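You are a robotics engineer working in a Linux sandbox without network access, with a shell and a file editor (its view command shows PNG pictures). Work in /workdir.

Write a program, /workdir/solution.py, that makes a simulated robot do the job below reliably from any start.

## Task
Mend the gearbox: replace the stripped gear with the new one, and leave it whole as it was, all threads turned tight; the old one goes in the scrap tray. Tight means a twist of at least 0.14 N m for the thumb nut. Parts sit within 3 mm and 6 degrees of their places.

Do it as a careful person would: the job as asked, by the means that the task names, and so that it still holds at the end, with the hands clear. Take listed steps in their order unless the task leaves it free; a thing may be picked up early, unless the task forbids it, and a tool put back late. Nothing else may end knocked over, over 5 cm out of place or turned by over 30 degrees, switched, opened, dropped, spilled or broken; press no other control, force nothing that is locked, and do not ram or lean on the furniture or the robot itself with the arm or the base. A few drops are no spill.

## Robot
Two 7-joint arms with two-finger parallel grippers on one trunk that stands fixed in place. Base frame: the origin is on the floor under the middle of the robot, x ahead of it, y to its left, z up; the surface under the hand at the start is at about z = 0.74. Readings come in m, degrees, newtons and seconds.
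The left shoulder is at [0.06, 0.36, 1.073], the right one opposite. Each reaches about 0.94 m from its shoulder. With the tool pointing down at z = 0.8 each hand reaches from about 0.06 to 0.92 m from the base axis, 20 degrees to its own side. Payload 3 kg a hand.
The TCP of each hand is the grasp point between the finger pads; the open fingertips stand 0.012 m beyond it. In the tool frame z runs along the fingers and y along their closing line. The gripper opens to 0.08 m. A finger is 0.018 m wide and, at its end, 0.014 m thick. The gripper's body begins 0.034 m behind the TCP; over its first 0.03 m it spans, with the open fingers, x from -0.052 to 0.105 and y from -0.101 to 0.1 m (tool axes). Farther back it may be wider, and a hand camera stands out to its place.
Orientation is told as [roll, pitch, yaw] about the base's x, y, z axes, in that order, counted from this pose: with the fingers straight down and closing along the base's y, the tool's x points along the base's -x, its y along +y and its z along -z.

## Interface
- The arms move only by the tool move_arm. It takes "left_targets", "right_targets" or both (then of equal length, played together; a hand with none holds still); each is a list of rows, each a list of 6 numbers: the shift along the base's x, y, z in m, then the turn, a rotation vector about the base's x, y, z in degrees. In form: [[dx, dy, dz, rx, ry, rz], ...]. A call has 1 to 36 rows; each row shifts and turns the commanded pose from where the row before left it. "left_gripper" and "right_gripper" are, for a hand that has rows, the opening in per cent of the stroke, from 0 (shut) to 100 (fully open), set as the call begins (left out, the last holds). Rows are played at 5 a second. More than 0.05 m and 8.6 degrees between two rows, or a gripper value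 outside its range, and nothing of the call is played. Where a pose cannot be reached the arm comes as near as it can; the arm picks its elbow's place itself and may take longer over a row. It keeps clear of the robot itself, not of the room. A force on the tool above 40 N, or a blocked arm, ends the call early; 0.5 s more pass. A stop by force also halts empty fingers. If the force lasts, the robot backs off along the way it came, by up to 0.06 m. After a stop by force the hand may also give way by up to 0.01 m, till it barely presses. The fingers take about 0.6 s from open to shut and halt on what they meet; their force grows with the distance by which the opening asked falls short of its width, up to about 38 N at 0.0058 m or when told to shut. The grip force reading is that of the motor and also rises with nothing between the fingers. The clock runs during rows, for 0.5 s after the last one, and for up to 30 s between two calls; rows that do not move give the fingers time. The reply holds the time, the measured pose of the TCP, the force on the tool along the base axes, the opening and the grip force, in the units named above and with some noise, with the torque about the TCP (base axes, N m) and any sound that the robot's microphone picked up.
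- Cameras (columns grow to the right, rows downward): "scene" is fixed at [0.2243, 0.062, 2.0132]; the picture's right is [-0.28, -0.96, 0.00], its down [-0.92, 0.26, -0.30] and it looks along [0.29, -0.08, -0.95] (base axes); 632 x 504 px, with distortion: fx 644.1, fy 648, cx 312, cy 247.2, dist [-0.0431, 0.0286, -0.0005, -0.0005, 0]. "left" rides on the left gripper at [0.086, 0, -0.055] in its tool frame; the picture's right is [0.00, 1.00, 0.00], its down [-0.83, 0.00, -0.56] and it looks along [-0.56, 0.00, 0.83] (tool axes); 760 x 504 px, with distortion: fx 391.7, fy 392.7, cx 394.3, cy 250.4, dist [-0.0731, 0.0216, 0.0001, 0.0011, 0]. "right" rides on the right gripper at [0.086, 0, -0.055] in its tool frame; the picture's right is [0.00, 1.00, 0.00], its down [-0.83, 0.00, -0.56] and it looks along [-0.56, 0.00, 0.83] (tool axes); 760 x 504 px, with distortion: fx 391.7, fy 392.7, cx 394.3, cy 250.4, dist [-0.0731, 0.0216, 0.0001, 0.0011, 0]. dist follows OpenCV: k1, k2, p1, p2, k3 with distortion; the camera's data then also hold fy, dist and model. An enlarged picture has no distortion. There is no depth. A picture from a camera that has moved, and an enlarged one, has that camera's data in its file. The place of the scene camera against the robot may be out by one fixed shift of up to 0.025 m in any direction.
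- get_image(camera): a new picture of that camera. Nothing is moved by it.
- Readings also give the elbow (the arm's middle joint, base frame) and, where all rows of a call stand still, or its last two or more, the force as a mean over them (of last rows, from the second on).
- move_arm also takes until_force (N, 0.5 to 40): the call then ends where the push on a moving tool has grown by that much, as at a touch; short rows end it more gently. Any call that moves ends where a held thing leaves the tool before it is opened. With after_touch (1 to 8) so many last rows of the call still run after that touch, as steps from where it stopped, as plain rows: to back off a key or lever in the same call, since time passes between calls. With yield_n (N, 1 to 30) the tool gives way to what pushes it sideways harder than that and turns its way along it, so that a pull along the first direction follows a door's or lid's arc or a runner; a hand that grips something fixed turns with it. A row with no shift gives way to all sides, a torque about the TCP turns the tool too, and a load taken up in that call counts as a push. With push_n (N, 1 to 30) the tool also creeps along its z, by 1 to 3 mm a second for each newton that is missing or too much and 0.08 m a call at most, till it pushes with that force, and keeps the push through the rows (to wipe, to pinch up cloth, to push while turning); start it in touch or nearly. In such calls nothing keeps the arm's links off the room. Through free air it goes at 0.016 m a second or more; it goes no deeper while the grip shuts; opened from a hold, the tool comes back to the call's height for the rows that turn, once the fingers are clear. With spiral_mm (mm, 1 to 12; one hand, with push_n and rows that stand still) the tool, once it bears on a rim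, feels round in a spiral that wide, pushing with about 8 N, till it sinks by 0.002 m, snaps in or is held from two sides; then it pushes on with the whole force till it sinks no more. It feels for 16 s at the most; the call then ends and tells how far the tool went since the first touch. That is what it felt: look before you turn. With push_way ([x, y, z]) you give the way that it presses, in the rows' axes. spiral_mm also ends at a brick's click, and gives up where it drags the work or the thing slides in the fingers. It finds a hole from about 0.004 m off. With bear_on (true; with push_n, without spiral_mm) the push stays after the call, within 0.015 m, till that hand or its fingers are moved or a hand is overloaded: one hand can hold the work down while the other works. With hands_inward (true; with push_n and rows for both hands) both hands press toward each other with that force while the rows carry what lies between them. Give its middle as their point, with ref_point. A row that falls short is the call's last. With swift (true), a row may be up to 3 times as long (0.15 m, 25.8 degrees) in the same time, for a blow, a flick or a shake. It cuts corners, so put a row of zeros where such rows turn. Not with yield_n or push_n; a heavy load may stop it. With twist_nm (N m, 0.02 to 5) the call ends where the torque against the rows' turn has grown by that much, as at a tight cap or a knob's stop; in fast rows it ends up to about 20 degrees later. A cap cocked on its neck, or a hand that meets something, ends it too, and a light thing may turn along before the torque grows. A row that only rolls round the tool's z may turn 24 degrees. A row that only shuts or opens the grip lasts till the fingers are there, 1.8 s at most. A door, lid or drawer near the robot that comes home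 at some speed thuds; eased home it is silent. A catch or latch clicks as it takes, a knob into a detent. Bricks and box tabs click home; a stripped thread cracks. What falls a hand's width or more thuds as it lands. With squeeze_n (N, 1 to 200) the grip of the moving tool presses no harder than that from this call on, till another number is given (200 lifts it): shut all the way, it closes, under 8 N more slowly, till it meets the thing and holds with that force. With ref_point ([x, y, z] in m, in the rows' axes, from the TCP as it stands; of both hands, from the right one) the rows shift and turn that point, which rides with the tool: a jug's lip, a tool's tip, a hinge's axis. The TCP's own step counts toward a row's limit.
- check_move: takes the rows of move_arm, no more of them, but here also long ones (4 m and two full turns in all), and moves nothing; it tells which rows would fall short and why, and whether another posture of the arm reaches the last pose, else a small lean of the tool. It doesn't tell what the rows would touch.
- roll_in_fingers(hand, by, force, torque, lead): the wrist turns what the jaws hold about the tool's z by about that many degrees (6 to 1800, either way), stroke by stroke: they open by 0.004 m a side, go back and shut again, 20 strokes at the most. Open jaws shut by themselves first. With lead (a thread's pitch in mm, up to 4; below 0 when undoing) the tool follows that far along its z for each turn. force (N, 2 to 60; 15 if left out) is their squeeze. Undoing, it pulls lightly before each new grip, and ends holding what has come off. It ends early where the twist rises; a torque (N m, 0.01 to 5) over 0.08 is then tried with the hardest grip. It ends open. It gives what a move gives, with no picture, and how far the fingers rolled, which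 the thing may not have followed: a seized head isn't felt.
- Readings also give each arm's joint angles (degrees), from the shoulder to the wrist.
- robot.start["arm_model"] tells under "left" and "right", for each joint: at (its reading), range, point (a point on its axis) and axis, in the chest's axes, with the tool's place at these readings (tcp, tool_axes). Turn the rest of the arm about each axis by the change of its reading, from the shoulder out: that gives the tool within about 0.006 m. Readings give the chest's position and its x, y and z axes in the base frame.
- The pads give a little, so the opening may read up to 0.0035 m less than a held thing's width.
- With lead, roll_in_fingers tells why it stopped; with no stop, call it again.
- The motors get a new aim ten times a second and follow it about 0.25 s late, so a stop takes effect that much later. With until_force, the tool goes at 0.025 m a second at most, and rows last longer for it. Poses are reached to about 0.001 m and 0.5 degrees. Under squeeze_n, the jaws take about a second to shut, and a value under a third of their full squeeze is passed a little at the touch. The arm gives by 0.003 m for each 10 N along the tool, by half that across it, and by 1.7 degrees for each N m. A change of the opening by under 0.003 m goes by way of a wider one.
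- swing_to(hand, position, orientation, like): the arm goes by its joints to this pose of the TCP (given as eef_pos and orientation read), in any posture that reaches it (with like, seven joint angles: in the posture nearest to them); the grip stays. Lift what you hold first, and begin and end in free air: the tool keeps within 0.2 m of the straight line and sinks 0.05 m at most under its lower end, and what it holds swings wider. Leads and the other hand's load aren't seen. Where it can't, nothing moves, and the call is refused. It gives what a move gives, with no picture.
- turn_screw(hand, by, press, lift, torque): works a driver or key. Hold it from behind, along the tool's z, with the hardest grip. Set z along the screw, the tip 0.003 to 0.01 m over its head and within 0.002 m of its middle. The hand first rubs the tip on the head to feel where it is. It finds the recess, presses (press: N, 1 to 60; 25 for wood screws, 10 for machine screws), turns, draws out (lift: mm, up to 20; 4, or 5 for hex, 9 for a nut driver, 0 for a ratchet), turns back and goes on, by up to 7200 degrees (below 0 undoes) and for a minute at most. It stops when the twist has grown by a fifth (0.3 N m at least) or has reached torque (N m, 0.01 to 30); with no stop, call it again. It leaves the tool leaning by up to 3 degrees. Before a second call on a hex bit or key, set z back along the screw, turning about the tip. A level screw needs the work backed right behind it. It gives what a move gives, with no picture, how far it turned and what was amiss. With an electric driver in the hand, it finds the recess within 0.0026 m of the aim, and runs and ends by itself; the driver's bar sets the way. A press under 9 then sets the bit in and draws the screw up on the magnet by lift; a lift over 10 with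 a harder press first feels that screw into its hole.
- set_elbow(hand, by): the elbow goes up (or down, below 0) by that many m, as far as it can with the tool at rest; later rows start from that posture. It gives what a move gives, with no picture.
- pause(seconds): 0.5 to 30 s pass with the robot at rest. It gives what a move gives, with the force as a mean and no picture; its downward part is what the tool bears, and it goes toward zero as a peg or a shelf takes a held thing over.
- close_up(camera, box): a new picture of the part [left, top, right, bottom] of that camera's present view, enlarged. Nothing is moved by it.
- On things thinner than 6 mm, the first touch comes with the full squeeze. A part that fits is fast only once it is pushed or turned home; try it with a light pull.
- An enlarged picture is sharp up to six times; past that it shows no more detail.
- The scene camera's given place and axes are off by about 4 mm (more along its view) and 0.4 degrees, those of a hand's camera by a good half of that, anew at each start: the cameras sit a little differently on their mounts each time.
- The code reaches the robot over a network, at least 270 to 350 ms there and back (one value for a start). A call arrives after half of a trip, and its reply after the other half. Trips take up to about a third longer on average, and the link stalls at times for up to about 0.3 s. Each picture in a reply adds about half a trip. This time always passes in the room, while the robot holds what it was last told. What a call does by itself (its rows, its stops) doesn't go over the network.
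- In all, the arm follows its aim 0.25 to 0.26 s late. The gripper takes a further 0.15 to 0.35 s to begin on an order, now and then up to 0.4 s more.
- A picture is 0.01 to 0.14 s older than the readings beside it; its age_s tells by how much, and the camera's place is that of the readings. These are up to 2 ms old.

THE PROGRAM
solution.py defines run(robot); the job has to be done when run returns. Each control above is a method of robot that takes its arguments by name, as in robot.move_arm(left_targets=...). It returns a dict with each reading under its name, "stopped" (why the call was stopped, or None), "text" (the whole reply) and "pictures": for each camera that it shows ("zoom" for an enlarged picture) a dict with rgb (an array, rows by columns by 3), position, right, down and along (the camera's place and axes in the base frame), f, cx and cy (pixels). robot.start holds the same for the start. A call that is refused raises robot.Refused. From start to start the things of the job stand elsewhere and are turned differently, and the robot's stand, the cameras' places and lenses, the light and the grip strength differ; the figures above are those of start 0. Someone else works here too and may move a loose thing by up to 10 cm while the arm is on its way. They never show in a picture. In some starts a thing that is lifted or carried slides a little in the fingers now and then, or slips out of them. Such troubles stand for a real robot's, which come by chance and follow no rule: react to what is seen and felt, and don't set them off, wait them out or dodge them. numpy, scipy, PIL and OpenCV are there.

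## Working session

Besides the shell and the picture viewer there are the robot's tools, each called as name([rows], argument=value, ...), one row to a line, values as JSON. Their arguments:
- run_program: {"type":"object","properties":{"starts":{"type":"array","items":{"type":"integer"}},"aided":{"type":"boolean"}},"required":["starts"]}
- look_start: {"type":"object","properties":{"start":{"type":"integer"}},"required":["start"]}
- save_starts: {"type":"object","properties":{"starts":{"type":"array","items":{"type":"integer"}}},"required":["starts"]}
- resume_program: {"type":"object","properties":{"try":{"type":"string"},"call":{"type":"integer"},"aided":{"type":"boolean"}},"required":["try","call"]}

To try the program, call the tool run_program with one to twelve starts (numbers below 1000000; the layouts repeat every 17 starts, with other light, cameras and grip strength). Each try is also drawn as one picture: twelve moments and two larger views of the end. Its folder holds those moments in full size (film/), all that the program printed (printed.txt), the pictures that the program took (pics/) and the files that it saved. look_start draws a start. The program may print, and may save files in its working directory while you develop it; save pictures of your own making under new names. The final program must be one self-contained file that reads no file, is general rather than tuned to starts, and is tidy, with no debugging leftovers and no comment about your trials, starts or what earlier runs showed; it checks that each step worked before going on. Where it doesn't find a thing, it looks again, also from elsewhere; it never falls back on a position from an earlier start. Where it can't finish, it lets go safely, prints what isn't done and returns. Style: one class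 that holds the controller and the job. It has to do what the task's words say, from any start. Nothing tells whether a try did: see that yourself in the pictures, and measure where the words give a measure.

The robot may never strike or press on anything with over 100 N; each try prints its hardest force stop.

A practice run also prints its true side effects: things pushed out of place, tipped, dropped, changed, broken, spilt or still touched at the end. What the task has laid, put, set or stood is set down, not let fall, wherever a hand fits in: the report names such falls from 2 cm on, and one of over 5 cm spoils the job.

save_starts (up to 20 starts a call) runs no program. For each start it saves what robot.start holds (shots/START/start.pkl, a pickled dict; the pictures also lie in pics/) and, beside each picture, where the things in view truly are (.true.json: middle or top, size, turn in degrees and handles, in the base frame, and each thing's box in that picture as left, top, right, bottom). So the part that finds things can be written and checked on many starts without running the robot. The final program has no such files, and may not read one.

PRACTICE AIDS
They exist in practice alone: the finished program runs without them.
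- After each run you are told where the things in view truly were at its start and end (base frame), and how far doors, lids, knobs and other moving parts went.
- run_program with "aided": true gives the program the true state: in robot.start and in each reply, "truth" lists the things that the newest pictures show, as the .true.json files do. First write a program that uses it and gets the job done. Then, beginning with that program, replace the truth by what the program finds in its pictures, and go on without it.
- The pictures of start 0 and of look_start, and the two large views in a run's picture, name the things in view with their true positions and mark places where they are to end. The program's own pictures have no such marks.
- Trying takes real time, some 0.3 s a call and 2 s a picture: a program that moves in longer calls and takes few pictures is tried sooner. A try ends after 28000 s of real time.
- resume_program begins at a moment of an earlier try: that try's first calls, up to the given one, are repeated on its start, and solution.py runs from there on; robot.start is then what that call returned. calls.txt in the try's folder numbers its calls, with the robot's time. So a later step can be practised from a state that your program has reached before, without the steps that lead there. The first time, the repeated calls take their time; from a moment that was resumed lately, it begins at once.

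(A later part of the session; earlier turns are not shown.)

```bash
cd /workdir; sed -n 1,420p src/c_job.py
```

```text
class Mender:
    """Drives the two arms, one at a time, and does the job with them.

    A part's place is 'seat', 'pin' (on its pin but not home), 'table' (upright), 'tray', 'astray' (seen lying
    any other way) or 'lost'.  The grasp is the held part's pose in the tool frame; it is askew if it will only
    do for laying the part down.  A step that goes wrong raises RuntimeError; bring() then makes things safe,
    looks again and retries.
    """

    def __init__(self, robot):
        self.robot, self.reply, self.hand = robot, robot.start, 'right'
        self.offsets = {hand: np.zeros(3) for hand in HANDS}
        self.mounts = {hand: np.eye(4) for hand in HANDS}
        self.boxes, self.tray, self.horn_turn = {}, None, 0.0
        self.map_frame = self.cells = self.ground = self.bare = None
        self.held, self.grasp, self.askew = None, None, False
        self.parts = [Record(name=name, form=form, seat=frame([u, 0, seat * MM]), tip=tip * MM,
                             pose=None, gap=0.0, tried=[], place='table' if form is NEW_GEAR else 'seat')
                      for name, form, u, seat, tip in PARTS]

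    # ------------------------------------------------------------ readings

    def ask(self, control, **arguments):
        self.reply = getattr(self.robot, control)(**arguments)

    def read(self, name):
        return np.array(self.reply[f'{self.hand}_{name}'])

    @property
    def box(self):
        """The gearbox frame as the working hand's camera has measured it."""
        return self.boxes[self.hand]

    @property
    def table(self):
        return self.box[2, 3]

    @property
    def side(self):
        return 1 if self.hand == 'right' else -1

    def tcp(self):
        """The tool's pose, brought into agreement with the place of its camera."""
        axes = Rotation.from_euler('xyz', self.read('orientation'), degrees=True).as_matrix() @ TOOL_DOWN
        return frame(self.read('eef_pos') + self.offsets[self.hand], axes)

    def look(self):
        self.ask('pause', seconds=0.5)
        view = make_view(self.robot.get_image(camera=self.hand)['pictures'][self.hand], self.mounts[self.hand])
        self.offsets[self.hand] += view.given[:3, 3] - carry(self.tcp(), CAMERA_AT)
        view.blind = finger_mask(view, self.tcp(), self.read('grip_width'))
        dev_look(self, view)  #DEV
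        return view

    # ------------------------------------------------------------ what the arms can reach

    def shoulder(self, hand):
        return np.array(self.reply['chest position']) + self.robot.start['arm_model'][hand]['point'][0]

    def resting_place(self, hand):
        return self.shoulder(hand) + [0.36, -0.18 if hand == 'right' else 0.18, -0.05]

    def spare_reach(self, hand, places):
        """How much farther out than these places the hand could be, pointing down and clear of the other hand."""
        offset, other = places - self.shoulder(hand), places - self.resting_place(HANDS[hand == 'left'])
        limit = np.sqrt(np.maximum(ARM_LENGTH ** 2 - (offset[..., 2] + WRIST_ABOVE) ** 2, 0)) + WRIST_BEHIND
        return np.minimum(limit - np.hypot(offset[..., 0], offset[..., 1]), np.hypot(other[..., 0], other[..., 1]) - 0.26)

    def wrist(self, places, fingers):
        """Where the wrist's joints meet, for a TCP at these places with the fingers pointing these ways."""
        behind = places - WRIST_ABOVE * fingers
        out = np.cross(fingers, np.cross(behind - self.shoulder(self.hand), fingers))
        return behind - WRIST_BEHIND * out / np.linalg.norm(out, axis=-1, keepdims=True)

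    def bearing(self, places):
        offset = np.asarray(places) - self.shoulder(self.hand)
        return np.degrees(np.arctan2(offset[..., 1], offset[..., 0]))

    def drawn_in(self, pose):
        """The pose, drawn toward the shoulder as far as it takes to reach it with ease."""
        short = max(0.02 - self.spare_reach(self.hand, pose[:3, 3]), 0)
        return shifted(pose, -short * turn('z', self.bearing(pose[:3, 3]))[:, 0])

    def spin(self, places=None, yaw=None):
        """The wrist's turn from the middle of its range, anticlockwise from above: now, or at places with a yaw."""
        model, now = self.robot.start['arm_model'][self.hand], self.tcp()
        spin = np.sign(model['axis'][-1][2]) * (self.read('joint angles')[-1] - np.mean(model['range'][-1]))
        if places is None:
            return spin
        return wrap(spin + yaw - heading(now) - self.bearing(places) + self.bearing(now[:3, 3]))

    def best_hand(self, *places):
        """The hand with most reach to spare at all these places, and how much."""
        spare = {hand: self.spare_reach(hand, places).min() for hand in HANDS}
        hand = max(HANDS, key=lambda hand: min(spare[hand], 0.06) + 0.02 * (hand == self.hand and spare[hand] > 0.02))
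        return hand, spare[hand]

    # ------------------------------------------------------------ moves

    def move(self, rows, opening=None, **options):
        """Play rows with the working hand; returns why they were stopped, or None."""
        if opening is not None:
            options = {f'{self.hand}_gripper': float(np.clip(100 * opening / STROKE, 0, 100)), 'squeeze_n': 200, **options}
        for first in range(0, len(rows), 36):
            self.ask('move_arm', **{f'{self.hand}_targets': np.array(rows[first:first + 36], float).tolist()}, **options)
            if self.held and (self.read('grip_width') < 5 * MM or self.read('grip_force') < 5):
                part, self.held = self.held, None
                part.pose, part.place = self.tcp() @ self.grasp, 'lost'
                raise RuntimeError(f'the {part.name} slipped out of the fingers')
            if self.reply['stopped']:
                return self.reply['stopped']
        return None

    def swing(self, start, spin, goal):
        """The hand's turn from a start with this spin to the goal, the way round that the wrist's range allows."""
        return self.spin(goal[:3, 3], heading(goal)) - spin + self.bearing(goal[:3, 3]) - self.bearing(start[:3, 3])

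    def rows_to(self, goals, step):
        rows, start, spin = [], self.tcp(), self.spin()
        for goal in goals:
            yaw = self.swing(start, spin, goal) if min(tilt(start), tilt(goal)) > 110 else 0.0
            lean = Rotation.from_matrix(turn('z', -yaw) @ goal[:3, :3] @ start[:3, :3].T).as_rotvec(degrees=True)
            shift = goal[:3, 3] - start[:3, 3]
            count = int(max(np.linalg.norm(shift) / step, np.linalg.norm(lean + yaw * UP) / 8.2)) + 1
            turns = [Rotation.from_euler('z', yaw * share, degrees=True) * Rotation.from_rotvec(lean * share, degrees=True)
                     for share in np.linspace(0, 1, count + 1)]
            rows += [[*shift / count, *(after * before.inv()).as_rotvec(degrees=True)] for before, after in zip(turns, turns[1:])]
            start, spin = goal, self.spin(goal[:3, 3], heading(goal))
        return rows

    def go(self, *goals, opening=None, step=0.035):
        """Move through these tool poses, and to the last once more if the hand ends a little off."""
        for way in (goals, goals[-1:]):
            stopped = self.move(self.rows_to(way, step), opening)
            miss = np.linalg.norm((self.tcp() - goals[-1])[:3, 3])
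            if stopped or miss > 0.02:
                raise RuntimeError(f'the {self.hand} hand did not arrive ({stopped or "out of reach"})')
            if miss < 3 * MM:
                return

    def steady(self, goal, within=0.6 * MM):
        """Correct the last millimetres; a small miss only in part, as every move ends with a little scatter."""
        for _ in range(3):
            now = self.tcp()
            miss = (goal - now)[:3, 3]
            log('steady', miss * 1e3, wrap(heading(now) - heading(goal)), _)  #DEV
            if np.hypot(*miss[:2]) < within and abs(miss[2]) < 2 * within and abs(wrap(heading(now) - heading(goal))) < 1:
                break
            aim = shifted(goal, -np.clip(0.4 * miss, -0.8 * MM, 0.8 * MM))
            self.go(shifted(aim, UP * 5 * MM), aim, step=6 * MM)

    def travel(self, goal, opening=None):
        """Up, across and down to the goal."""
        now = self.tcp()
        level = self.table + TRAVEL_HEIGHT
        if apart(now, goal) < 0.04 and min(now[2, 3], goal[2, 3]) > level - 0.01 or (
                apart(now, goal) < 5 * MM and abs(wrap(heading(now) - heading(goal))) < 5):
            return self.go(goal, opening=opening)
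        if now[2, 3] < level - 0.01:
            self.go(raised(now, level))
        return self.go(*([raised(goal, level)] if goal[2, 3] < level else []), goal, opening=opening)

    def nudge(self, shift, force, step=3 * MM):
        """Shift the hand slowly; returns whether that force stopped it short."""
        count, goal = int(np.linalg.norm(shift) / step) + 1, self.tcp()[:3, 3] + shift
        stopped = self.move([[*shift / count, 0, 0, 0]] * count, until_force=force)
        return bool(stopped) and (goal - self.tcp()[:3, 3]) @ shift > 1.5 * MM * np.linalg.norm(shift)

    def feel(self, z, force, step=3 * MM):
        """Go straight up or down to the level z; returns whether that force stopped the hand."""
        return self.nudge(UP * (z - self.tcp()[2, 3]), force, step)

    def rise(self):
        """Go straight up to the height for travel, and point the fingers down."""
        now = self.tcp()
        if now[2, 3] < self.table + TRAVEL_HEIGHT - 0.01:
            now = raised(now, self.table + TRAVEL_HEIGHT)
            self.go(now, step=0.025)
        if tilt(now) < 176:
            self.go(frame(now[:3, 3], swivel(now[:3, 2], -UP) @ now[:3, :3]))

    def set_fingers(self, opening):
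        """Bring the empty fingers to this opening."""
        for _ in range(3):
            self.move(np.zeros((1, 6)), opening)
            if abs(self.read('grip_width') - opening) < 2 * MM and self.read('grip_force') < 5:
                return
        raise RuntimeError(f'the fingers of the {self.hand} hand are caught')

    def spread(self, by=PLAY):
        """Open the fingers so much wider than they are."""
        self.move(np.zeros((1, 6)), self.read('grip_width') + by)

    def roll(self, angle, rise=None, **options):
        """Turn about the vertical, by default rising as a nut would; returns why it was stopped, or None."""
        count = int(abs(angle) / 23.5) + 1
        rise = THREAD_PITCH * angle / 360 if rise is None else rise
        return self.move([[0, 0, rise / count, 0, 0, angle / count]] * count, **options)

    def rest(self):
        """Take the working hand out of the way."""
        goal = tool_pose(self.resting_place(self.hand), 0.0)
        if apart(self.tcp(), goal) > 0.02:
            self.travel(goal) if self.hand in self.boxes else self.go(goal)

    def use(self, hand):
        if hand != self.hand:
            self.rest()
            self.hand = hand

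    # ------------------------------------------------------------ the survey

    def spot_gearbox(self):
        """A first, rough gearbox frame: from the pictures of the start, else from new ones."""
        for camera in ('scene', *HANDS):
            box = find_gearbox(make_view(self.robot.start['pictures'][camera]), TABLE_ABOUT)
            if box is not None:
                return box
        for hand in HANDS:
            self.hand = hand
            self.rest()
        box = find_gearbox(self.overview(), TABLE_ABOUT)
        for hand in HANDS:
            self.hand = hand
            for ahead, inward in ((0.40, 0.20), (0.52, 0.28), (0.45, -0.05)):
                if box is None:
                    self.go(tool_pose(self.shoulder(hand) + [ahead, inward * self.side, 0.0], 0.0))
                    box = find_gearbox(self.look(), TABLE_ABOUT)
            self.rest()
        if box is None:
            raise RuntimeError('the gearbox is nowhere to be seen')
        return box

    def overview(self):
        return make_view(self.robot.get_image(camera='scene')['pictures']['scene'])

    def look_from(self, u, v, z, yaw, pitch=0.0):
        """A picture from a pose given in the gearbox frame; at yaw 0 the camera is on the robot's side."""
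        self.travel(self.drawn_in(tool_pose(carry(self.box, [u, v, z]), heading(self.box) + 90 + yaw, pitch)), STROKE)
        return self.look()

    def touched_box(self):
        """The gearbox frame, at the level that a light touch of the fingertips on the horn gives."""
        goal = tool_pose(carry(self.box @ self.parts[0].seat, UP * (HORN.height + FINGERTIP)), heading(self.box) + 90 + 90 * self.side)
        self.travel(shifted(goal, UP * 0.02), 2 * MM)
        self.set_fingers(2 * MM)
        if not self.feel(goal[2, 3] - 0.01, 3, 1.5 * MM):
            raise RuntimeError('the horn is not where it was seen')
        log('touch', (self.tcp() - goal)[2, 3] * 1e3, self.read('contact_force'))  #DEV
        box = shifted(self.box, UP * (self.tcp() - goal)[2, 3])
        self.rise()
        return box

    def calibrate(self):
        """Measure the gearbox, and how the working hand's camera sits, from all round; returns the pictures."""
        side = self.side
        views = [self.look_from(0.22 * side, -0.19, 0.31, 0)]
        box = find_gearbox(views[0], self.table)
        self.boxes[self.hand] = self.box if box is None else box
        stations = [(0.06, -0.06, 0.16, 0, -22), (0.085, -0.005, 0.17, 0, 0), (0.085, 0.0, 0.15, 90, 0),
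                    (0.085, -0.005, 0.17, 179, 0)]
        for _ in range(3):
            views += [self.look_from(u * side, v, z, yaw * side, pitch) for u, v, z, yaw, pitch in stations]
            marks = [mark for view in views for mark in landmarks(view, self.box)]
            if len(marks) >= 6:
                _, self.boxes[self.hand], misses = adjust(marks, self.box, 10 * MM)
                log('calibrated', self.hand, _[:3, 3] * 1e3, self.box[:3, 3] * 1e3, heading(self.box), misses * 1e3)  #DEV
                good = [mark for mark, miss in zip(marks, misses) if miss < 0.7 * MM]
                phases = [np.exp(1j * np.radians(HORN_DOTS * mark[4])) for mark in good if mark[4] is not None]
                if len(good) >= 8 and len({id(mark[0]) for mark in good}) >= 4 and phases:
                    self.horn_turn = np.degrees(np.angle(sum(phases))) / HORN_DOTS
                    self.mounts[self.hand], self.boxes[self.hand], _ = adjust(good, self.touched_box(), 0.3 * MM)
                    log('calibrated', self.hand, self.mounts[self.hand][:3, 3] * 1e3, self.box[:3, 3] * 1e3, heading(self.box), _ * 1e3)  #DEV
                    for view in views:
                        view.pose = view.given @ self.mounts[self.hand]
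                    return views
            stations = [(u - 0.02, v + 0.005, z + 0.015, yaw, pitch) for u, v, z, yaw, pitch in stations]
        raise RuntimeError(f'the {self.hand} camera could not measure the gearbox')

    def survey(self):
        """Measure the gearbox, find the tray and the new gear, and map the free table."""
        box = self.spot_gearbox()
        self.boxes = dict.fromkeys(HANDS, box)
        views = []
        for hand in HANDS:
            self.use(hand)
            views += self.calibrate()
            self.boxes.update({other: self.box for other in HANDS[HANDS.index(hand):]})
        for part in self.parts[:-1]:
            part.pose = self.box @ part.seat
        self.draw_map(views)
        gear, best = self.parts[-1], FOUND
        for extra in ((), (0.2, 0.0, 0.3, 90), (0.0, -0.1, 0.3, 0), (0.1, 0.03, 0.3, 179)):
            views = [self.look_from(*extra)] if extra else views
            for view in views:
                if self.tray is None:
                    self.tray = find_tray(view, self.table)
                if best < 0.55:
                    pose, merit = find_part(view, NEW_GEAR, self.box, 0.36, self.open_table(gear))
                    if merit > best:
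                        gear.pose, best = pose, merit
            if self.tray is not None and gear.pose is not None:
                self.clear_on_map(self.within(self.tray, 0.075, 0.063) | self.within(gear.pose, 0.05))
                dev_map(self, 'survey')  #DEV
                return
        raise RuntimeError('the scrap tray or the new gear is nowhere to be seen')

    # ------------------------------------------------------------ the map of the table

    def draw_map(self, views):
        rows, columns = np.indices(MAP_SIZE)
        local = np.stack([columns, rows, 0 * rows], -1) * MAP_CELL + [*MAP_CORNER, 0]
        self.map_frame, self.cells = self.box, carry(self.box, local)
        self.bare = np.zeros(MAP_SIZE, bool)
        for view in views:
            pixels = project(view, self.cells)
            seen = in_sight(view, pixels) & (sample(bare_table(view).astype(np.float32), pixels) > 0.5)
            from_front = view.pose[:3, 2] @ self.box[:3, 1] > 0.3
            self.bare |= seen & (from_front | (local[..., 1] > -0.08))
        self.clear_on_map(self.within(self.box, 0.14, 0.055))

    def clear_on_map(self, cells):
        """Count these cells as table, and guess the height of all that is left: beyond the front edge, none."""
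        self.bare |= cells
        top = np.zeros(MAP_SIZE, np.uint8)
        cv2.fillConvexPoly(top, cv2.convexHull(np.argwhere(self.bare)[:, ::-1].astype(np.int32)), 1)
        in_front = (np.cumsum(top, axis=0) == 0) & top.any(axis=0)
        fringe = cv2.dilate(in_front.astype(np.uint8), np.ones((5, 1), np.uint8)) > 0
        depth = cv2.distanceTransform((~self.bare & ~fringe).astype(np.uint8), cv2.DIST_L2, 3) * MAP_CELL
        self.ground = np.minimum(0.03 + 2 * depth, 0.22) * (depth > 1.2 * MAP_CELL)

    def within(self, pose, length, width=None):
        """The cells in a rectangle of this half length and half width, or in a circle."""
        local = np.abs(carry(np.linalg.inv(pose), self.cells))
        if width is None:
            return np.hypot(local[..., 0], local[..., 1]) < length
        return (local[..., 0] < length) & (local[..., 1] < width)

    def cell_of(self, places):
        index = np.rint((carry(np.linalg.inv(self.map_frame), places)[..., :2] - MAP_CORNER) / MAP_CELL).astype(int)
        return np.clip(index[..., 1], 0, MAP_SIZE[0] - 1), np.clip(index[..., 0], 0, MAP_SIZE[1] - 1)

    def on_map(self, grid, places):
        return grid[self.cell_of(places)]

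    def solids(self, without, loose=True):
        """The form and pose of all that is known to stand on the table, but for one part; loose things if asked."""
        groups = [(self.box, FIXTURES)] + [(self.tray, TRAY_PIECES)] * (loose and self.tray is not None)
        return ([(form, pose @ frame([u * MM, v * MM, 0])) for pose, pieces in groups for form, u, v in pieces]
                + [(part.form, part.pose) for part in self.parts if part is not without and part.pose is not None
                   and (part.place != 'lost' if loose else part.place in ('seat', 'pin'))])

    def relief(self, without, places, margin=4 * MM):
        """The height of all that stands within a margin of each place, known or not, but for one part."""
        return np.maximum(self.on_map(self.ground, places), skyline(self.solids(without), places, margin) - self.table)

    def hand_points(self, pose, opening):
        """Points on the hand at this pose, and under the wrist's joints."""
        joints = self.wrist(pose[:3, 3], pose[:3, 2]) + ring(0.055, -0.06, np.arange(6))
        return np.vstack([carry(pose, hand_surface(opening)), joints])

    def crowding(self, part, pose, opening, sweep=np.zeros(3)):
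        """A cost for how much the hand, swept on from this pose, would cut into other things or come near them."""
        shifts = np.linspace(0 * sweep, sweep, int(np.linalg.norm(sweep) / 0.015) + 1)
        points = (self.hand_points(pose, opening) + shifts[:, None]).reshape(-1, 3)
        tight, loose = (self.relief(part, points, margin) for margin in (1.5 * MM, 7 * MM))
        depths = np.array([tight, loose + 5 * MM * (loose > 0)]) - (points[:, 2] - self.table)
        return np.clip(depths / MM, 0, 10).sum(1) @ [5.0, 0.2 / len(shifts)]

    def roomiest(self, part, places, axes, openings, costs, sweep=np.zeros(3)):
        """Of these tool poses the one of least cost, once crowding and the arm's limits are counted, and that cost."""
        lean, fingers = np.degrees(np.arccos(np.clip(-axes[:, 2, 2], -1, 1))), axes[:, :, 2]
        spins = np.abs(self.spin(places, np.degrees(np.arctan2(-axes[:, 0, 1], axes[:, 1, 1]))))
        outward = (fingers * turn('z', self.bearing(places)[:, None])[:, :, 0]).sum(1)
        short = np.linalg.norm(self.wrist(places, fingers) - self.shoulder(self.hand), axis=1) - ARM_LENGTH + 0.03 * (lean > 5)
        barred = (spins + lean > SPIN_LIMIT - 10) | (outward > 0.55) | (short > 0) | (self.spare_reach(self.hand, places) < -0.02)
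        costs = costs + 0.02 * spins + BARRED * barred
        for tried in part.tried:
            like = np.einsum('nij,ij->n', axes, tried[:3, :3]) - 3 - np.linalg.norm(places - tried[:3, 3], axis=1) / 0.2
            costs += 80 * np.exp(4 * like)
        best, least = costs.argmin(), BARRED
        for index in np.argsort(costs)[:2500]:
            if costs[index] >= least:
                break
            total = costs[index] + self.crowding(part, frame(places[index], axes[index]), openings[index], sweep)
            if total < least:
                best, least = index, total
        log('roomiest', part.name, least, costs[best], 'lean', lean[best], 'spin', spins[best])  #DEV
        return Record(pose=frame(places[best], axes[best]), opening=openings[best], cost=least, index=best)

    def open_table(self, part):
        """A test of places: could the part stand there, on the table and not where another thing is known to be?"""
        table = cv2.morphologyEx(self.bare.astype(np.uint8), cv2.MORPH_CLOSE, np.ones((27, 27), np.uint8)) > 0
        table &= ~self.within(self.box, 0.11, 0.04)
        for other in self.parts:
            if other is not part and other.place == 'table' and other.form is part.form:
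                table &= ~self.within(other.pose, 0.015)
        return lambda places: self.on_map(table, places)

    def room(self, part, yaw):
        """For each cell: the bare table that would be left all round the part, standing there with this heading."""
        free = self.bare & (self.relief(part, self.cells) == 0)
        room = cv2.distanceTransform(free.astype(np.uint8), cv2.DIST_L2, 5) * MAP_CELL - part.form.radius
        if part.form is not BRIDGE:
            return room
        spine = lattice([-0.09, 0.09], [0, 0], 0.015) @ turn('z', yaw).T
        return np.min([self.on_map(room, self.cells + point) for point in spine], axis=0)

    def effort(self, part, place):
        """For each cell: the length of the way to this place, where a stretch over other things counts manifold."""
        reach = self.spare_reach(self.hand, self.cells + UP * 0.08)
        toll = (1 + 8 * np.clip(1 - self.room(part, heading(self.box)) / 0.015, 0, 1) + 50 * (reach < 0.01)) * MAP_CELL
        effort = np.full(MAP_SIZE, 1e3)
        effort[self.cell_of(place)] = 0
        cross, square = (cv2.getStructuringElement(kind, (3, 3)) for kind in (cv2.MORPH_CROSS, cv2.MORPH_RECT))
        for _ in range(max(MAP_SIZE)):
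            effort = np.min([effort, cv2.erode(effort, cross) + toll, cv2.erode(effort, square) + 1.4 * toll], axis=0)
        return effort
```

```bash
cd /workdir; sed -n 421,760p src/c_job.py
```

```text
    def route(self, part, start, end):
        """Places a centimetre or so apart, along the way of least effort."""
        effort, cells = np.pad(self.effort(part, end), 1, constant_values=np.inf), [self.cell_of(start)]
        lengths = np.maximum(np.hypot(*np.indices((3, 3)) - 1), 1)
        while cells[-1] != self.cell_of(end):
            row, column = cells[-1]
            slopes = (effort[row:row + 3, column:column + 3] - effort[row + 1, column + 1]) / lengths
            down, along = np.unravel_index(slopes.argmin(), (3, 3))
            cells.append((row + down - 1, column + along - 1))
        places = gaussian_filter1d(self.cells[tuple(np.transpose(cells))], 2, axis=0, mode='nearest')
        return np.vstack([start, places[2:-2:2], end])

    def overhang(self, axes):
        """How far the held part, or the hand, reaches below the TCP when the tool has these axes."""
        points = np.vstack([carry(self.grasp, hull(self.held.form)), hand_surface(self.read('grip_width'))])
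        return -(points @ axes[2]).min()

    def laying_pose(self, places, costs):
        """The best tool pose to lay the held part down, as upright as can be, at one of the places.

        costs(heading) is what each place costs if a bar, or the axis of a round part, points that way.
        """
        part, options = self.held, []
        pitch, roll, _ = righting(part.form, -self.grasp[:3, 2])
        for yaw in heading(self.box) + np.arange(0, 360, 15.0):
            pose = tool_pose([0, 0, 0], yaw, pitch, roll)
            middle, length = carry(pose @ self.grasp, part.form.middle), (pose @ self.grasp)[:, 2 * (part.form is not BRIDGE)]
            options.append((places + [-middle[0], -middle[1], self.overhang(pose[:3, :3])], [pose[:3, :3]] * len(places),
                            costs(np.degrees(np.arctan2(length[1], length[0])))))
        tools, axes, costs = (np.concatenate(column) for column in zip(*options))
        best = self.roomiest(part, tools, axes, np.full(len(tools), self.read('grip_width') + PLAY), costs)
        if best.cost >= BARRED:
            raise RuntimeError(f'there is no room to lay the {part.name} down')
        return best.pose

    def free_spot(self, hands):
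        """A tool pose to lay the held part down at, with room all round and in reach of these hands."""
        part, places = self.held, self.cells[::2, ::2].reshape(-1, 3)
        places = places[np.min([self.spare_reach(hand, places + UP * part.form.grip) for hand in hands], axis=0) > 0.03]
        places = places[np.abs(carry(np.linalg.inv(self.box), places)[:, 0]) < 0.36]
        efforts = self.on_map(self.effort(part, carry(self.box, part.seat[:3, 3])), places)
        lying = righting(part.form, -self.grasp[:3, 2])[2] > TOPPLE

        def costs(laid):
            gaps, off = self.on_map(self.room(part, laid), places), laid - heading(self.box)
            crosswise = abs(wrap(off)) > 65 if part.form is BRIDGE else lying and abs(wrap(off, 180)) > 20
            cramped = np.maximum(0.04 + 0.03 * self.askew - gaps, 0)
            return 60 * efforts + 1200 * cramped + 100 * crosswise + BARRED * (gaps < 0.012)

        return self.laying_pose(places * [1, 1, 0] + UP * self.table, costs)

    # ------------------------------------------------------------ finding loose things again

    def look_at(self, place, yaw, height=TRAVEL_HEIGHT):
        """A picture with this place near its middle."""
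        around = np.vstack([place + ring(radius, 0, np.arange(12) * np.pi / 6) for radius in (0.07, 0.14)])
        height = max(height, self.on_map(self.ground, around).max() - 0.02)
        pose = raised(tool_pose(place, yaw), self.table + height)
        self.travel(self.drawn_in(pose @ frame([0.025 + 0.4 * (height - TRAVEL_HEIGHT), 0, 0])), STROKE)
        return self.look()

    def viewpoints(self, place, yaw):
        """Pictures of a place: from close by, then from higher up and from other sides."""
        yield self.look_at(place, yaw)
        middle = yaw - self.spin(place, yaw)
        for height, by in ((0.24, 0), (0.24, 100), (0.24, -100)):
            yield self.look_at(place, middle + by, height)

    def locate(self, part):
        """Find a part anew that was left upright on the table."""
        near = frame([*part.pose[:2, 3], self.table], turn('z', heading(part.pose)))
        yaw = heading(self.plan_grip(part, near).pose)
        for count, view in enumerate(self.viewpoints(near[:3, 3], yaw)):
            for reach in (0.008, 0.25 if count else 0.13):
                pose, merit = find_part(view, part.form, near, reach, self.open_table(part))
                log('locate', part.name, count, reach, merit, (pose - near)[:2, 3] * 1e3)  #DEV
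                if merit > FOUND:
                    part.pose = pose
                    return
        part.place = 'lost'
        raise RuntimeError(f'the {part.name} is not where it was left')

    def find_near(self, part, place, reach, height):
        """Look at a place from four sides, and fit the part within reach of it; returns its pose and its merit."""
        place = np.array([*place[:2], self.table])
        self.use(self.best_hand(place)[0])
        middle = heading(self.tcp()) - self.spin(place, heading(self.tcp()))
        views = [self.look_at(place, middle + by, height) for by in np.copysign(1, self.spin()) * np.array([130, 45, -45, -130])]
        reach += 0.1 * (part.form is BRIDGE)
        shifts = grid_of_shifts(reach + np.linalg.norm(hull(part.form), axis=1).max() + 4 * MM, FINE_CELL)
        places = place + shifts
        cells = np.flatnonzero((np.abs(shifts).max(1) <= reach) & (self.on_map(self.ground, places) < 0.05))
        near, *layers = (np.maximum(skyline(self.solids(part, loose), places, margin * MM), self.table).astype(np.float32)
                         for loose, margin in ((True, 2.5), (True, -1.5), (False, -1.5)))
        floor = Record(places=places, columns=int(np.sqrt(len(places))), cells=cells, near=near, layers=layers)
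        pin = carry(self.box @ part.seat, part.form.middle + grid_of_shifts(4 * MM, FINE_CELL))
        pin = np.vstack([pin + UP * z for z in np.arange(0, part.tip - part.seat[2, 3] + 4 * MM, FINE_CELL)])
        pose, merit = find_fallen(views, part.form, floor, pin, self.solids(part))
        dev_found(self, part, place, reach, pose, merit)  #DEV
        return pose, merit

    def search(self, part):
        """Find a part however it lies: where it was last, then farther and farther round."""
        last, enough = part.pose[:3, 3], FOUND_SLEEVE if part.form is SLEEVE else FOUND_FALLEN
        around = last + ring(0.22, 0, np.arange(6) * np.pi / 3)
        stations = [(last, 0.12, TRAVEL_HEIGHT), (last, 0.27, 0.26)]
        stations += [(place, 0.18, 0.22) for place in around[self.on_map(self.ground, around) < 0.1]]
        for place, reach, height in stations:
            pose, merit = self.find_near(part, place, reach, height)
            if merit > 0.7 * enough and (height > TRAVEL_HEIGHT or apart(pose, frame(place)) > 0.04):
                pose, merit = self.find_near(part, carry(pose, part.form.middle), 0.03, TRAVEL_HEIGHT)
            if merit > enough:
                return self.note(part, pose)
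        raise LookupError(f'the {part.name} is nowhere to be seen')

    def note(self, part, pose):
        """Tell from the pose at which a part was found what its place is."""
        seat, upright = self.box @ part.seat, tilt(pose) < (2 if part.form is BRIDGE else 7)
        part.pose, part.gap, part.place = pose, max((pose - seat)[2, 3], 0.0), 'astray'
        in_tray = carry(np.linalg.inv(self.tray) @ pose, hull(part.form))
        if part.form is OLD_GEAR and np.all(np.abs(in_tray[:, :2]) < np.array(TRAY_SIZE) / 2) and in_tray[:, 2].min() < 8 * MM:
            part.place = 'tray'
        elif upright and apart(pose, seat) < 3 * MM and part.gap < (8 if part.form is NUT else 3) * MM:
            part.place = 'pin'
        elif upright and pose[2, 3] < self.table + 2 * MM:
            part.pose, part.place = frame([*pose[:2, 3], self.table], turn('z', heading(pose))), 'table'

    def locate_tray(self):
        """Find the tray anew; returns the picture that shows it."""
        place = self.tray[:3, 3]
        self.use(self.best_hand(place)[0])
        for view in self.viewpoints(place, heading(self.box) + 90 + 90 * self.side):
            tray = find_tray(view, self.table)
            if tray is not None:
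                log('tray', (tray - self.tray)[:2, 3] * 1e3)  #DEV
                self.tray = tray
                return view
        raise RuntimeError('the scrap tray is nowhere to be seen')

    def check_tray(self, gear):
        """See that the stripped gear lies in the tray."""
        view = self.locate_tray()
        inside = carry(self.tray, lattice([-0.05, 0.05], [-0.038, 0.038], 2 * MM) + UP * (TRAY_FLOOR + 8 * MM))
        shown = sample(likeness(view, gear.form.colour), project(view, inside)) > 0.5
        log('check_tray', shown.sum() * (2 * MM) ** 2 / (np.pi * gear.form.radius ** 2))  #DEV
        if shown.sum() * (2 * MM) ** 2 < 0.5 * np.pi * gear.form.radius ** 2:
            gear.place = 'lost'
            raise RuntimeError(f'the {gear.name} is not in the tray')

    def check_seat(self, part):
        """See that a part on top of the gearbox is still on its seat."""
        self.use(self.best_hand(part.pose[:3, 3])[0])
        for view in self.viewpoints(part.pose[:3, 3], heading(self.box) + 90):
            log('check_seat', part.name, find_part(view, part.form, self.box @ part.seat, 2 * MM)[1])  #DEV
            if find_part(view, part.form, self.box @ part.seat, 2 * MM)[1] > FOUND:
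                return
        part.place = 'lost'
        raise RuntimeError(f'the {part.name} is no longer on its seat')

    # ------------------------------------------------------------ gripping and laying down

    def plan_grip(self, part, pose):
        """The tool pose and the opening to grip a part at this pose, and the cost of that.

        Straight from above is best.  The hand leans where the part does, or where other things are in the way,
        and grips the part's widest piece unless it comes from the part's top.
        """
        form = part.form
        options = np.array(list(product(range(0, 360, 10), ROLLS, PITCHES, (0, 3), along_bar(form))))
        axes = turn('ZXY', options[:, :3] + [np.degrees(np.arctan2(pose[1, 0], pose[0, 0])), 0, 0]) @ TOOL_DOWN
        down, jaws = -pose[:3, 2] @ axes, np.abs(axes[:, :, 1] @ pose[:3, :3])
        from_top = down[:, 2] > 0.9
        if form is BRIDGE:
            widths = jaws[:, 1] * form.width + jaws[:, 2] * form.height
            skew = 2 * jaws[:, 0] + jaws[:, 1:].min(1)
        else:
            widths = np.where(from_top, form.width, 2 * form.radius * np.sqrt(1.0001 - jaws[:, 2] ** 2) + form.height * jaws[:, 2])
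            skew = np.minimum(jaws[:, 2], 0.5 if form.radius < 12 * MM else 1.0)
        holds = carry(pose, np.where(from_top[:, None], UP * (form.grip - 9 * MM), form.middle) + options[:, 4:] * [MM, 0, 0])
        places = holds - np.where(from_top, 9 * MM, 3 * MM)[:, None] * axes[:, :, 2]
        tips = places[:, 2] - np.abs(axes[:, 2, :]) @ [9 * MM, 14 * MM, FINGERTIP] - np.abs(axes[:, 2, 1]) * (widths + PLAY) / 2
        lifts = np.maximum(self.table - tips, 0) + options[:, 3] * MM
        places = places + lifts[:, None] * UP
        inside = np.abs(np.einsum('ni,nij->nj', holds - places, axes))
        missed = (inside[:, :2] > [6.5 * MM, 3 * MM]).any(1) | (inside[:, 2] > np.where(from_top, 13 * MM, 9.5 * MM))
        left = righting(form, down)[2]
        costs = (0.4 * np.hypot(options[:, 1], options[:, 2]) + 25 * (options[:, 1:] != 0).any(1) + 0.2 * np.abs(options[:, 4])
                 + 100 * skew + BARRED * ((skew > 0.6) | missed) + (lifts / MM) ** 2 * np.where(from_top, 2.0, 0.4)
                 + 300 * (1 - down[:, 2]) * from_top + np.where(left < TOPPLE - 5, 1.5 * left, np.where(passable(form, down), 70, 160)))
        plan = self.roomiest(part, places, axes, widths + PLAY, costs)
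        log('plan', part.name, options[plan.index], 'lift', lifts[plan.index] * 1e3, 'width', widths[plan.index] * 1e3, 'down', down[plan.index], 'left', left[plan.index])  #DEV
        return plan

    def over(self, part, pose, yaw):
        """The tool pose for gripping the part at this pose."""
        return tool_pose(pose[:3, 3] + UP * part.form.grip, yaw)

    def hover(self, part, goal):
        """Bring the open fingers just above the part, or its pin, and look."""
        top = max(goal[2, 3] - part.form.grip + part.form.height, self.table + part.tip * (part.place in ('seat', 'pin')))
        self.travel(raised(goal, top + FINGERTIP + 10 * MM), part.form.width + PLAY)
        return self.look()

    def straddle(self, goal):
        """Lower the open fingers round a part."""
        self.steady(raised(goal, self.tcp()[2, 3]), 0.9 * MM)
        if self.feel(goal[2, 3], 4, 4 * MM) and self.tcp()[2, 3] > goal[2, 3] + 3 * MM:
            raise RuntimeError('the fingers met something on their way down')
        self.steady(goal)

    def shut(self, part, squeeze=30, width=None):
        """Shut the fingers on a part: on its usual grip, or on about this width."""
        opening = self.read('grip_width')
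        for _ in range(3):
            if not self.move(np.zeros((1, 6)), 0.0, squeeze_n=squeeze):
                break
            self.move([[0, 0, 1.5 * MM, 0, 0, 0]], opening)
        least, most = (part.form.width - 2.5 * MM, part.form.width + 2.5 * MM) if width is None else (0.5 * width, width + 6 * MM)
        if not least < self.read('grip_width') < most or self.read('grip_force') < 10:
            raise RuntimeError(f'the fingers did not close on the {part.name}')

    def take(self, part, width=None):
        """Shut the fingers on the part and note how it lies in them, now that they have centred and squared it."""
        self.shut(part, width=width)
        grasp, form = np.linalg.inv(self.tcp()) @ part.pose, part.form
        square = [1, 1, 0] if form.block is None else [0, 1, 0] if self.read('grip_width') > 20 * MM else [0, 0, 1]
        axes = swivel(grasp[:3, :3] @ (grasp[1, :3] * square), [0, 1, 0]) @ grasp[:3, :3]
        self.grasp = about_middle(form, carry(grasp, form.middle) * [1, 0, 1], axes)
        self.held, self.askew, part.tried = part, width is not None, []
        dev_held(self, 'took')  #DEV

    def measure_grasp(self):
        """Look whether the held part has slid in the fingers."""
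        view, form = self.look(), self.held.form
        nominal = frame([*self.grasp[:2, 3], form.grip], self.grasp[:3, :3])
        self.grasp = shifted(nominal, UP * slide_in_hand(view, form, self.tcp() @ nominal))
        log('slide', self.held.name, (self.grasp[2, 3] - form.grip) * 1e3)  #DEV

    def release(self, place):
        part, self.held = self.held, None
        part.pose, part.place, part.tried = self.tcp() @ self.grasp, place, []
        self.spread()

    def clear_level(self, pose):
        """The lowest level of the TCP at which the hand clears everything, and the held part does even if it slides."""
        part = self.held
        hand, load = self.hand_points(pose, self.read('grip_width')), carry(pose @ self.grasp, hull(part.form, 5 * MM))
        needs = (self.relief(part, hand, 8 * MM) + 8 * MM - hand[:, 2],
                 np.maximum(self.relief(part, load) + part.form.slack + 4 * MM, CARRY_HEIGHT) - load[:, 2])
        return pose[2, 3] + self.table + max(need.max() for need in needs)

    def convey(self, goal):
        """Carry the held part to above the goal: low over the table, and round other things where it can."""
        now = self.tcp()
        places = self.route(self.held, now[:3, 3], goal[:3, 3])
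        shares = np.cumsum(0.05 + (self.relief(self.held, places) == 0))
        shares = (shares - shares[0]) / (shares[-1] - shares[0])
        yaw = self.swing(now, self.spin(), goal)
        poses = [frame(place, turn('z', yaw * share) @ now[:3, :3]) for place, share in zip(places, shares)] + [goal]
        levels = maximum_filter1d([self.clear_level(pose) for pose in poses], 5)
        poses = [raised(pose, level) for pose, level in zip(poses, levels)]
        dev_convey(self, poses)  #DEV
        self.go(*poses[:-2:2], *poses[-2 if self.askew else -1:], step=0.03)

    def lay(self, goal, place):
        """Set the held part down with the tool at the goal."""
        part, floor = self.held, self.table + TRAY_FLOOR * (place == 'tray')
        part.tried.append(goal)
        self.convey(goal)
        dev_held(self, 'lay')  #DEV
        touched = self.feel(floor + self.overhang(goal[:3, :3]) - 8 * MM, 2.5, 2.5 * MM)
        if self.tcp()[2, 3] - self.overhang(goal[:3, :3]) > floor + 4 * MM and not self.askew:
            self.measure_grasp()
        gap = self.tcp()[2, 3] - self.overhang(goal[:3, :3]) - floor
        log('lay', part.name, gap * 1e3)  #DEV
        if not touched or gap > (12 if self.askew else 6) * MM:
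            self.bare &= ~self.within(goal, 0.03)
            raise RuntimeError(f'the {part.name} did not come to stand on the {place}')
        self.release('lost' if self.askew else place)
        if self.askew:
            self.go(backed(self.tcp(), 0.025), step=0.01)
        self.rise()

    def use_hand_for(self, part, target):
        """Work with a hand that reaches the part and, if there is one, its target too."""
        grip_at = part.pose[:3, 3] + UP * part.form.grip
        hand, spare = self.best_hand(grip_at, target + UP * part.form.grip)
        self.use(hand if spare > 0 else self.best_hand(grip_at)[0])

    def pick_up(self, part, target):
        """Find a loose part and grip it."""
        self.use_hand_for(part, target)
        if part.place == 'table':
            self.locate(part)
            self.use_hand_for(part, target)
        plan = self.plan_grip(part, part.pose)
        goal, yaw = plan.pose, heading(plan.pose)
        if part.place == 'astray' or plan.cost > CRAMPED or not np.allclose(goal, self.over(part, part.pose, yaw), atol=1 * MM):
            return self.rescue(part)
        view = self.hover(part, goal)
        pose, share = settle(view, part.form, raised(part.pose, self.table), 4 * MM)
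        log('refine', part.name, share, (pose - part.pose)[:2, 3] * 1e3)  #DEV
        if share < 0.35:
            raise RuntimeError(f'the {part.name} is no longer under the hand')
        if part.form is HORN:
            pose, _ = horn_dots(view, pose)
            log('dots', _)  #DEV
        if part.form is BRIDGE:
            yaw += wrap(heading(pose) - yaw, 180)
        part.pose = pose
        part.tried.append(goal)
        self.straddle(self.over(part, pose, yaw))
        self.take(part)

    # ------------------------------------------------------------ parts that lie awkwardly

    def best_plan(self, planner):
        """Plan with each hand, and go on with the one whose plan costs less; returns that plan."""
        working, plans = self.hand, {}
        for hand in HANDS:
            self.hand = hand
            plans[hand] = planner()
        self.hand = working
        self.use(min(HANDS, key=lambda hand: plans[hand].cost + 20 * (hand != working)))
        return plans[self.hand]

    def rescue(self, part):
        """Grip a part however it lies, feeling the way in, and lift it out; if it lies too cramped, drag it clear."""
        plan, part.place = self.best_plan(lambda: self.plan_grip(part, part.pose)), 'lost'
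        if plan.cost > CRAMPED and self.drag(part):
            return
        if plan.cost >= BARRED:
            raise LookupError(f'the {part.name} lies out of reach')
        goal, jaws = plan.pose, plan.pose[:3, 1]
        part.tried.append(goal)
        near = shifted(goal, 0.02 * (UP - jaws[2] * jaws))
        self.travel(raised(near, self.table + TRAVEL_HEIGHT), plan.opening)
        if not self.feel(near[2, 3], 4, 4.5 * MM):
            self.go(near)
```

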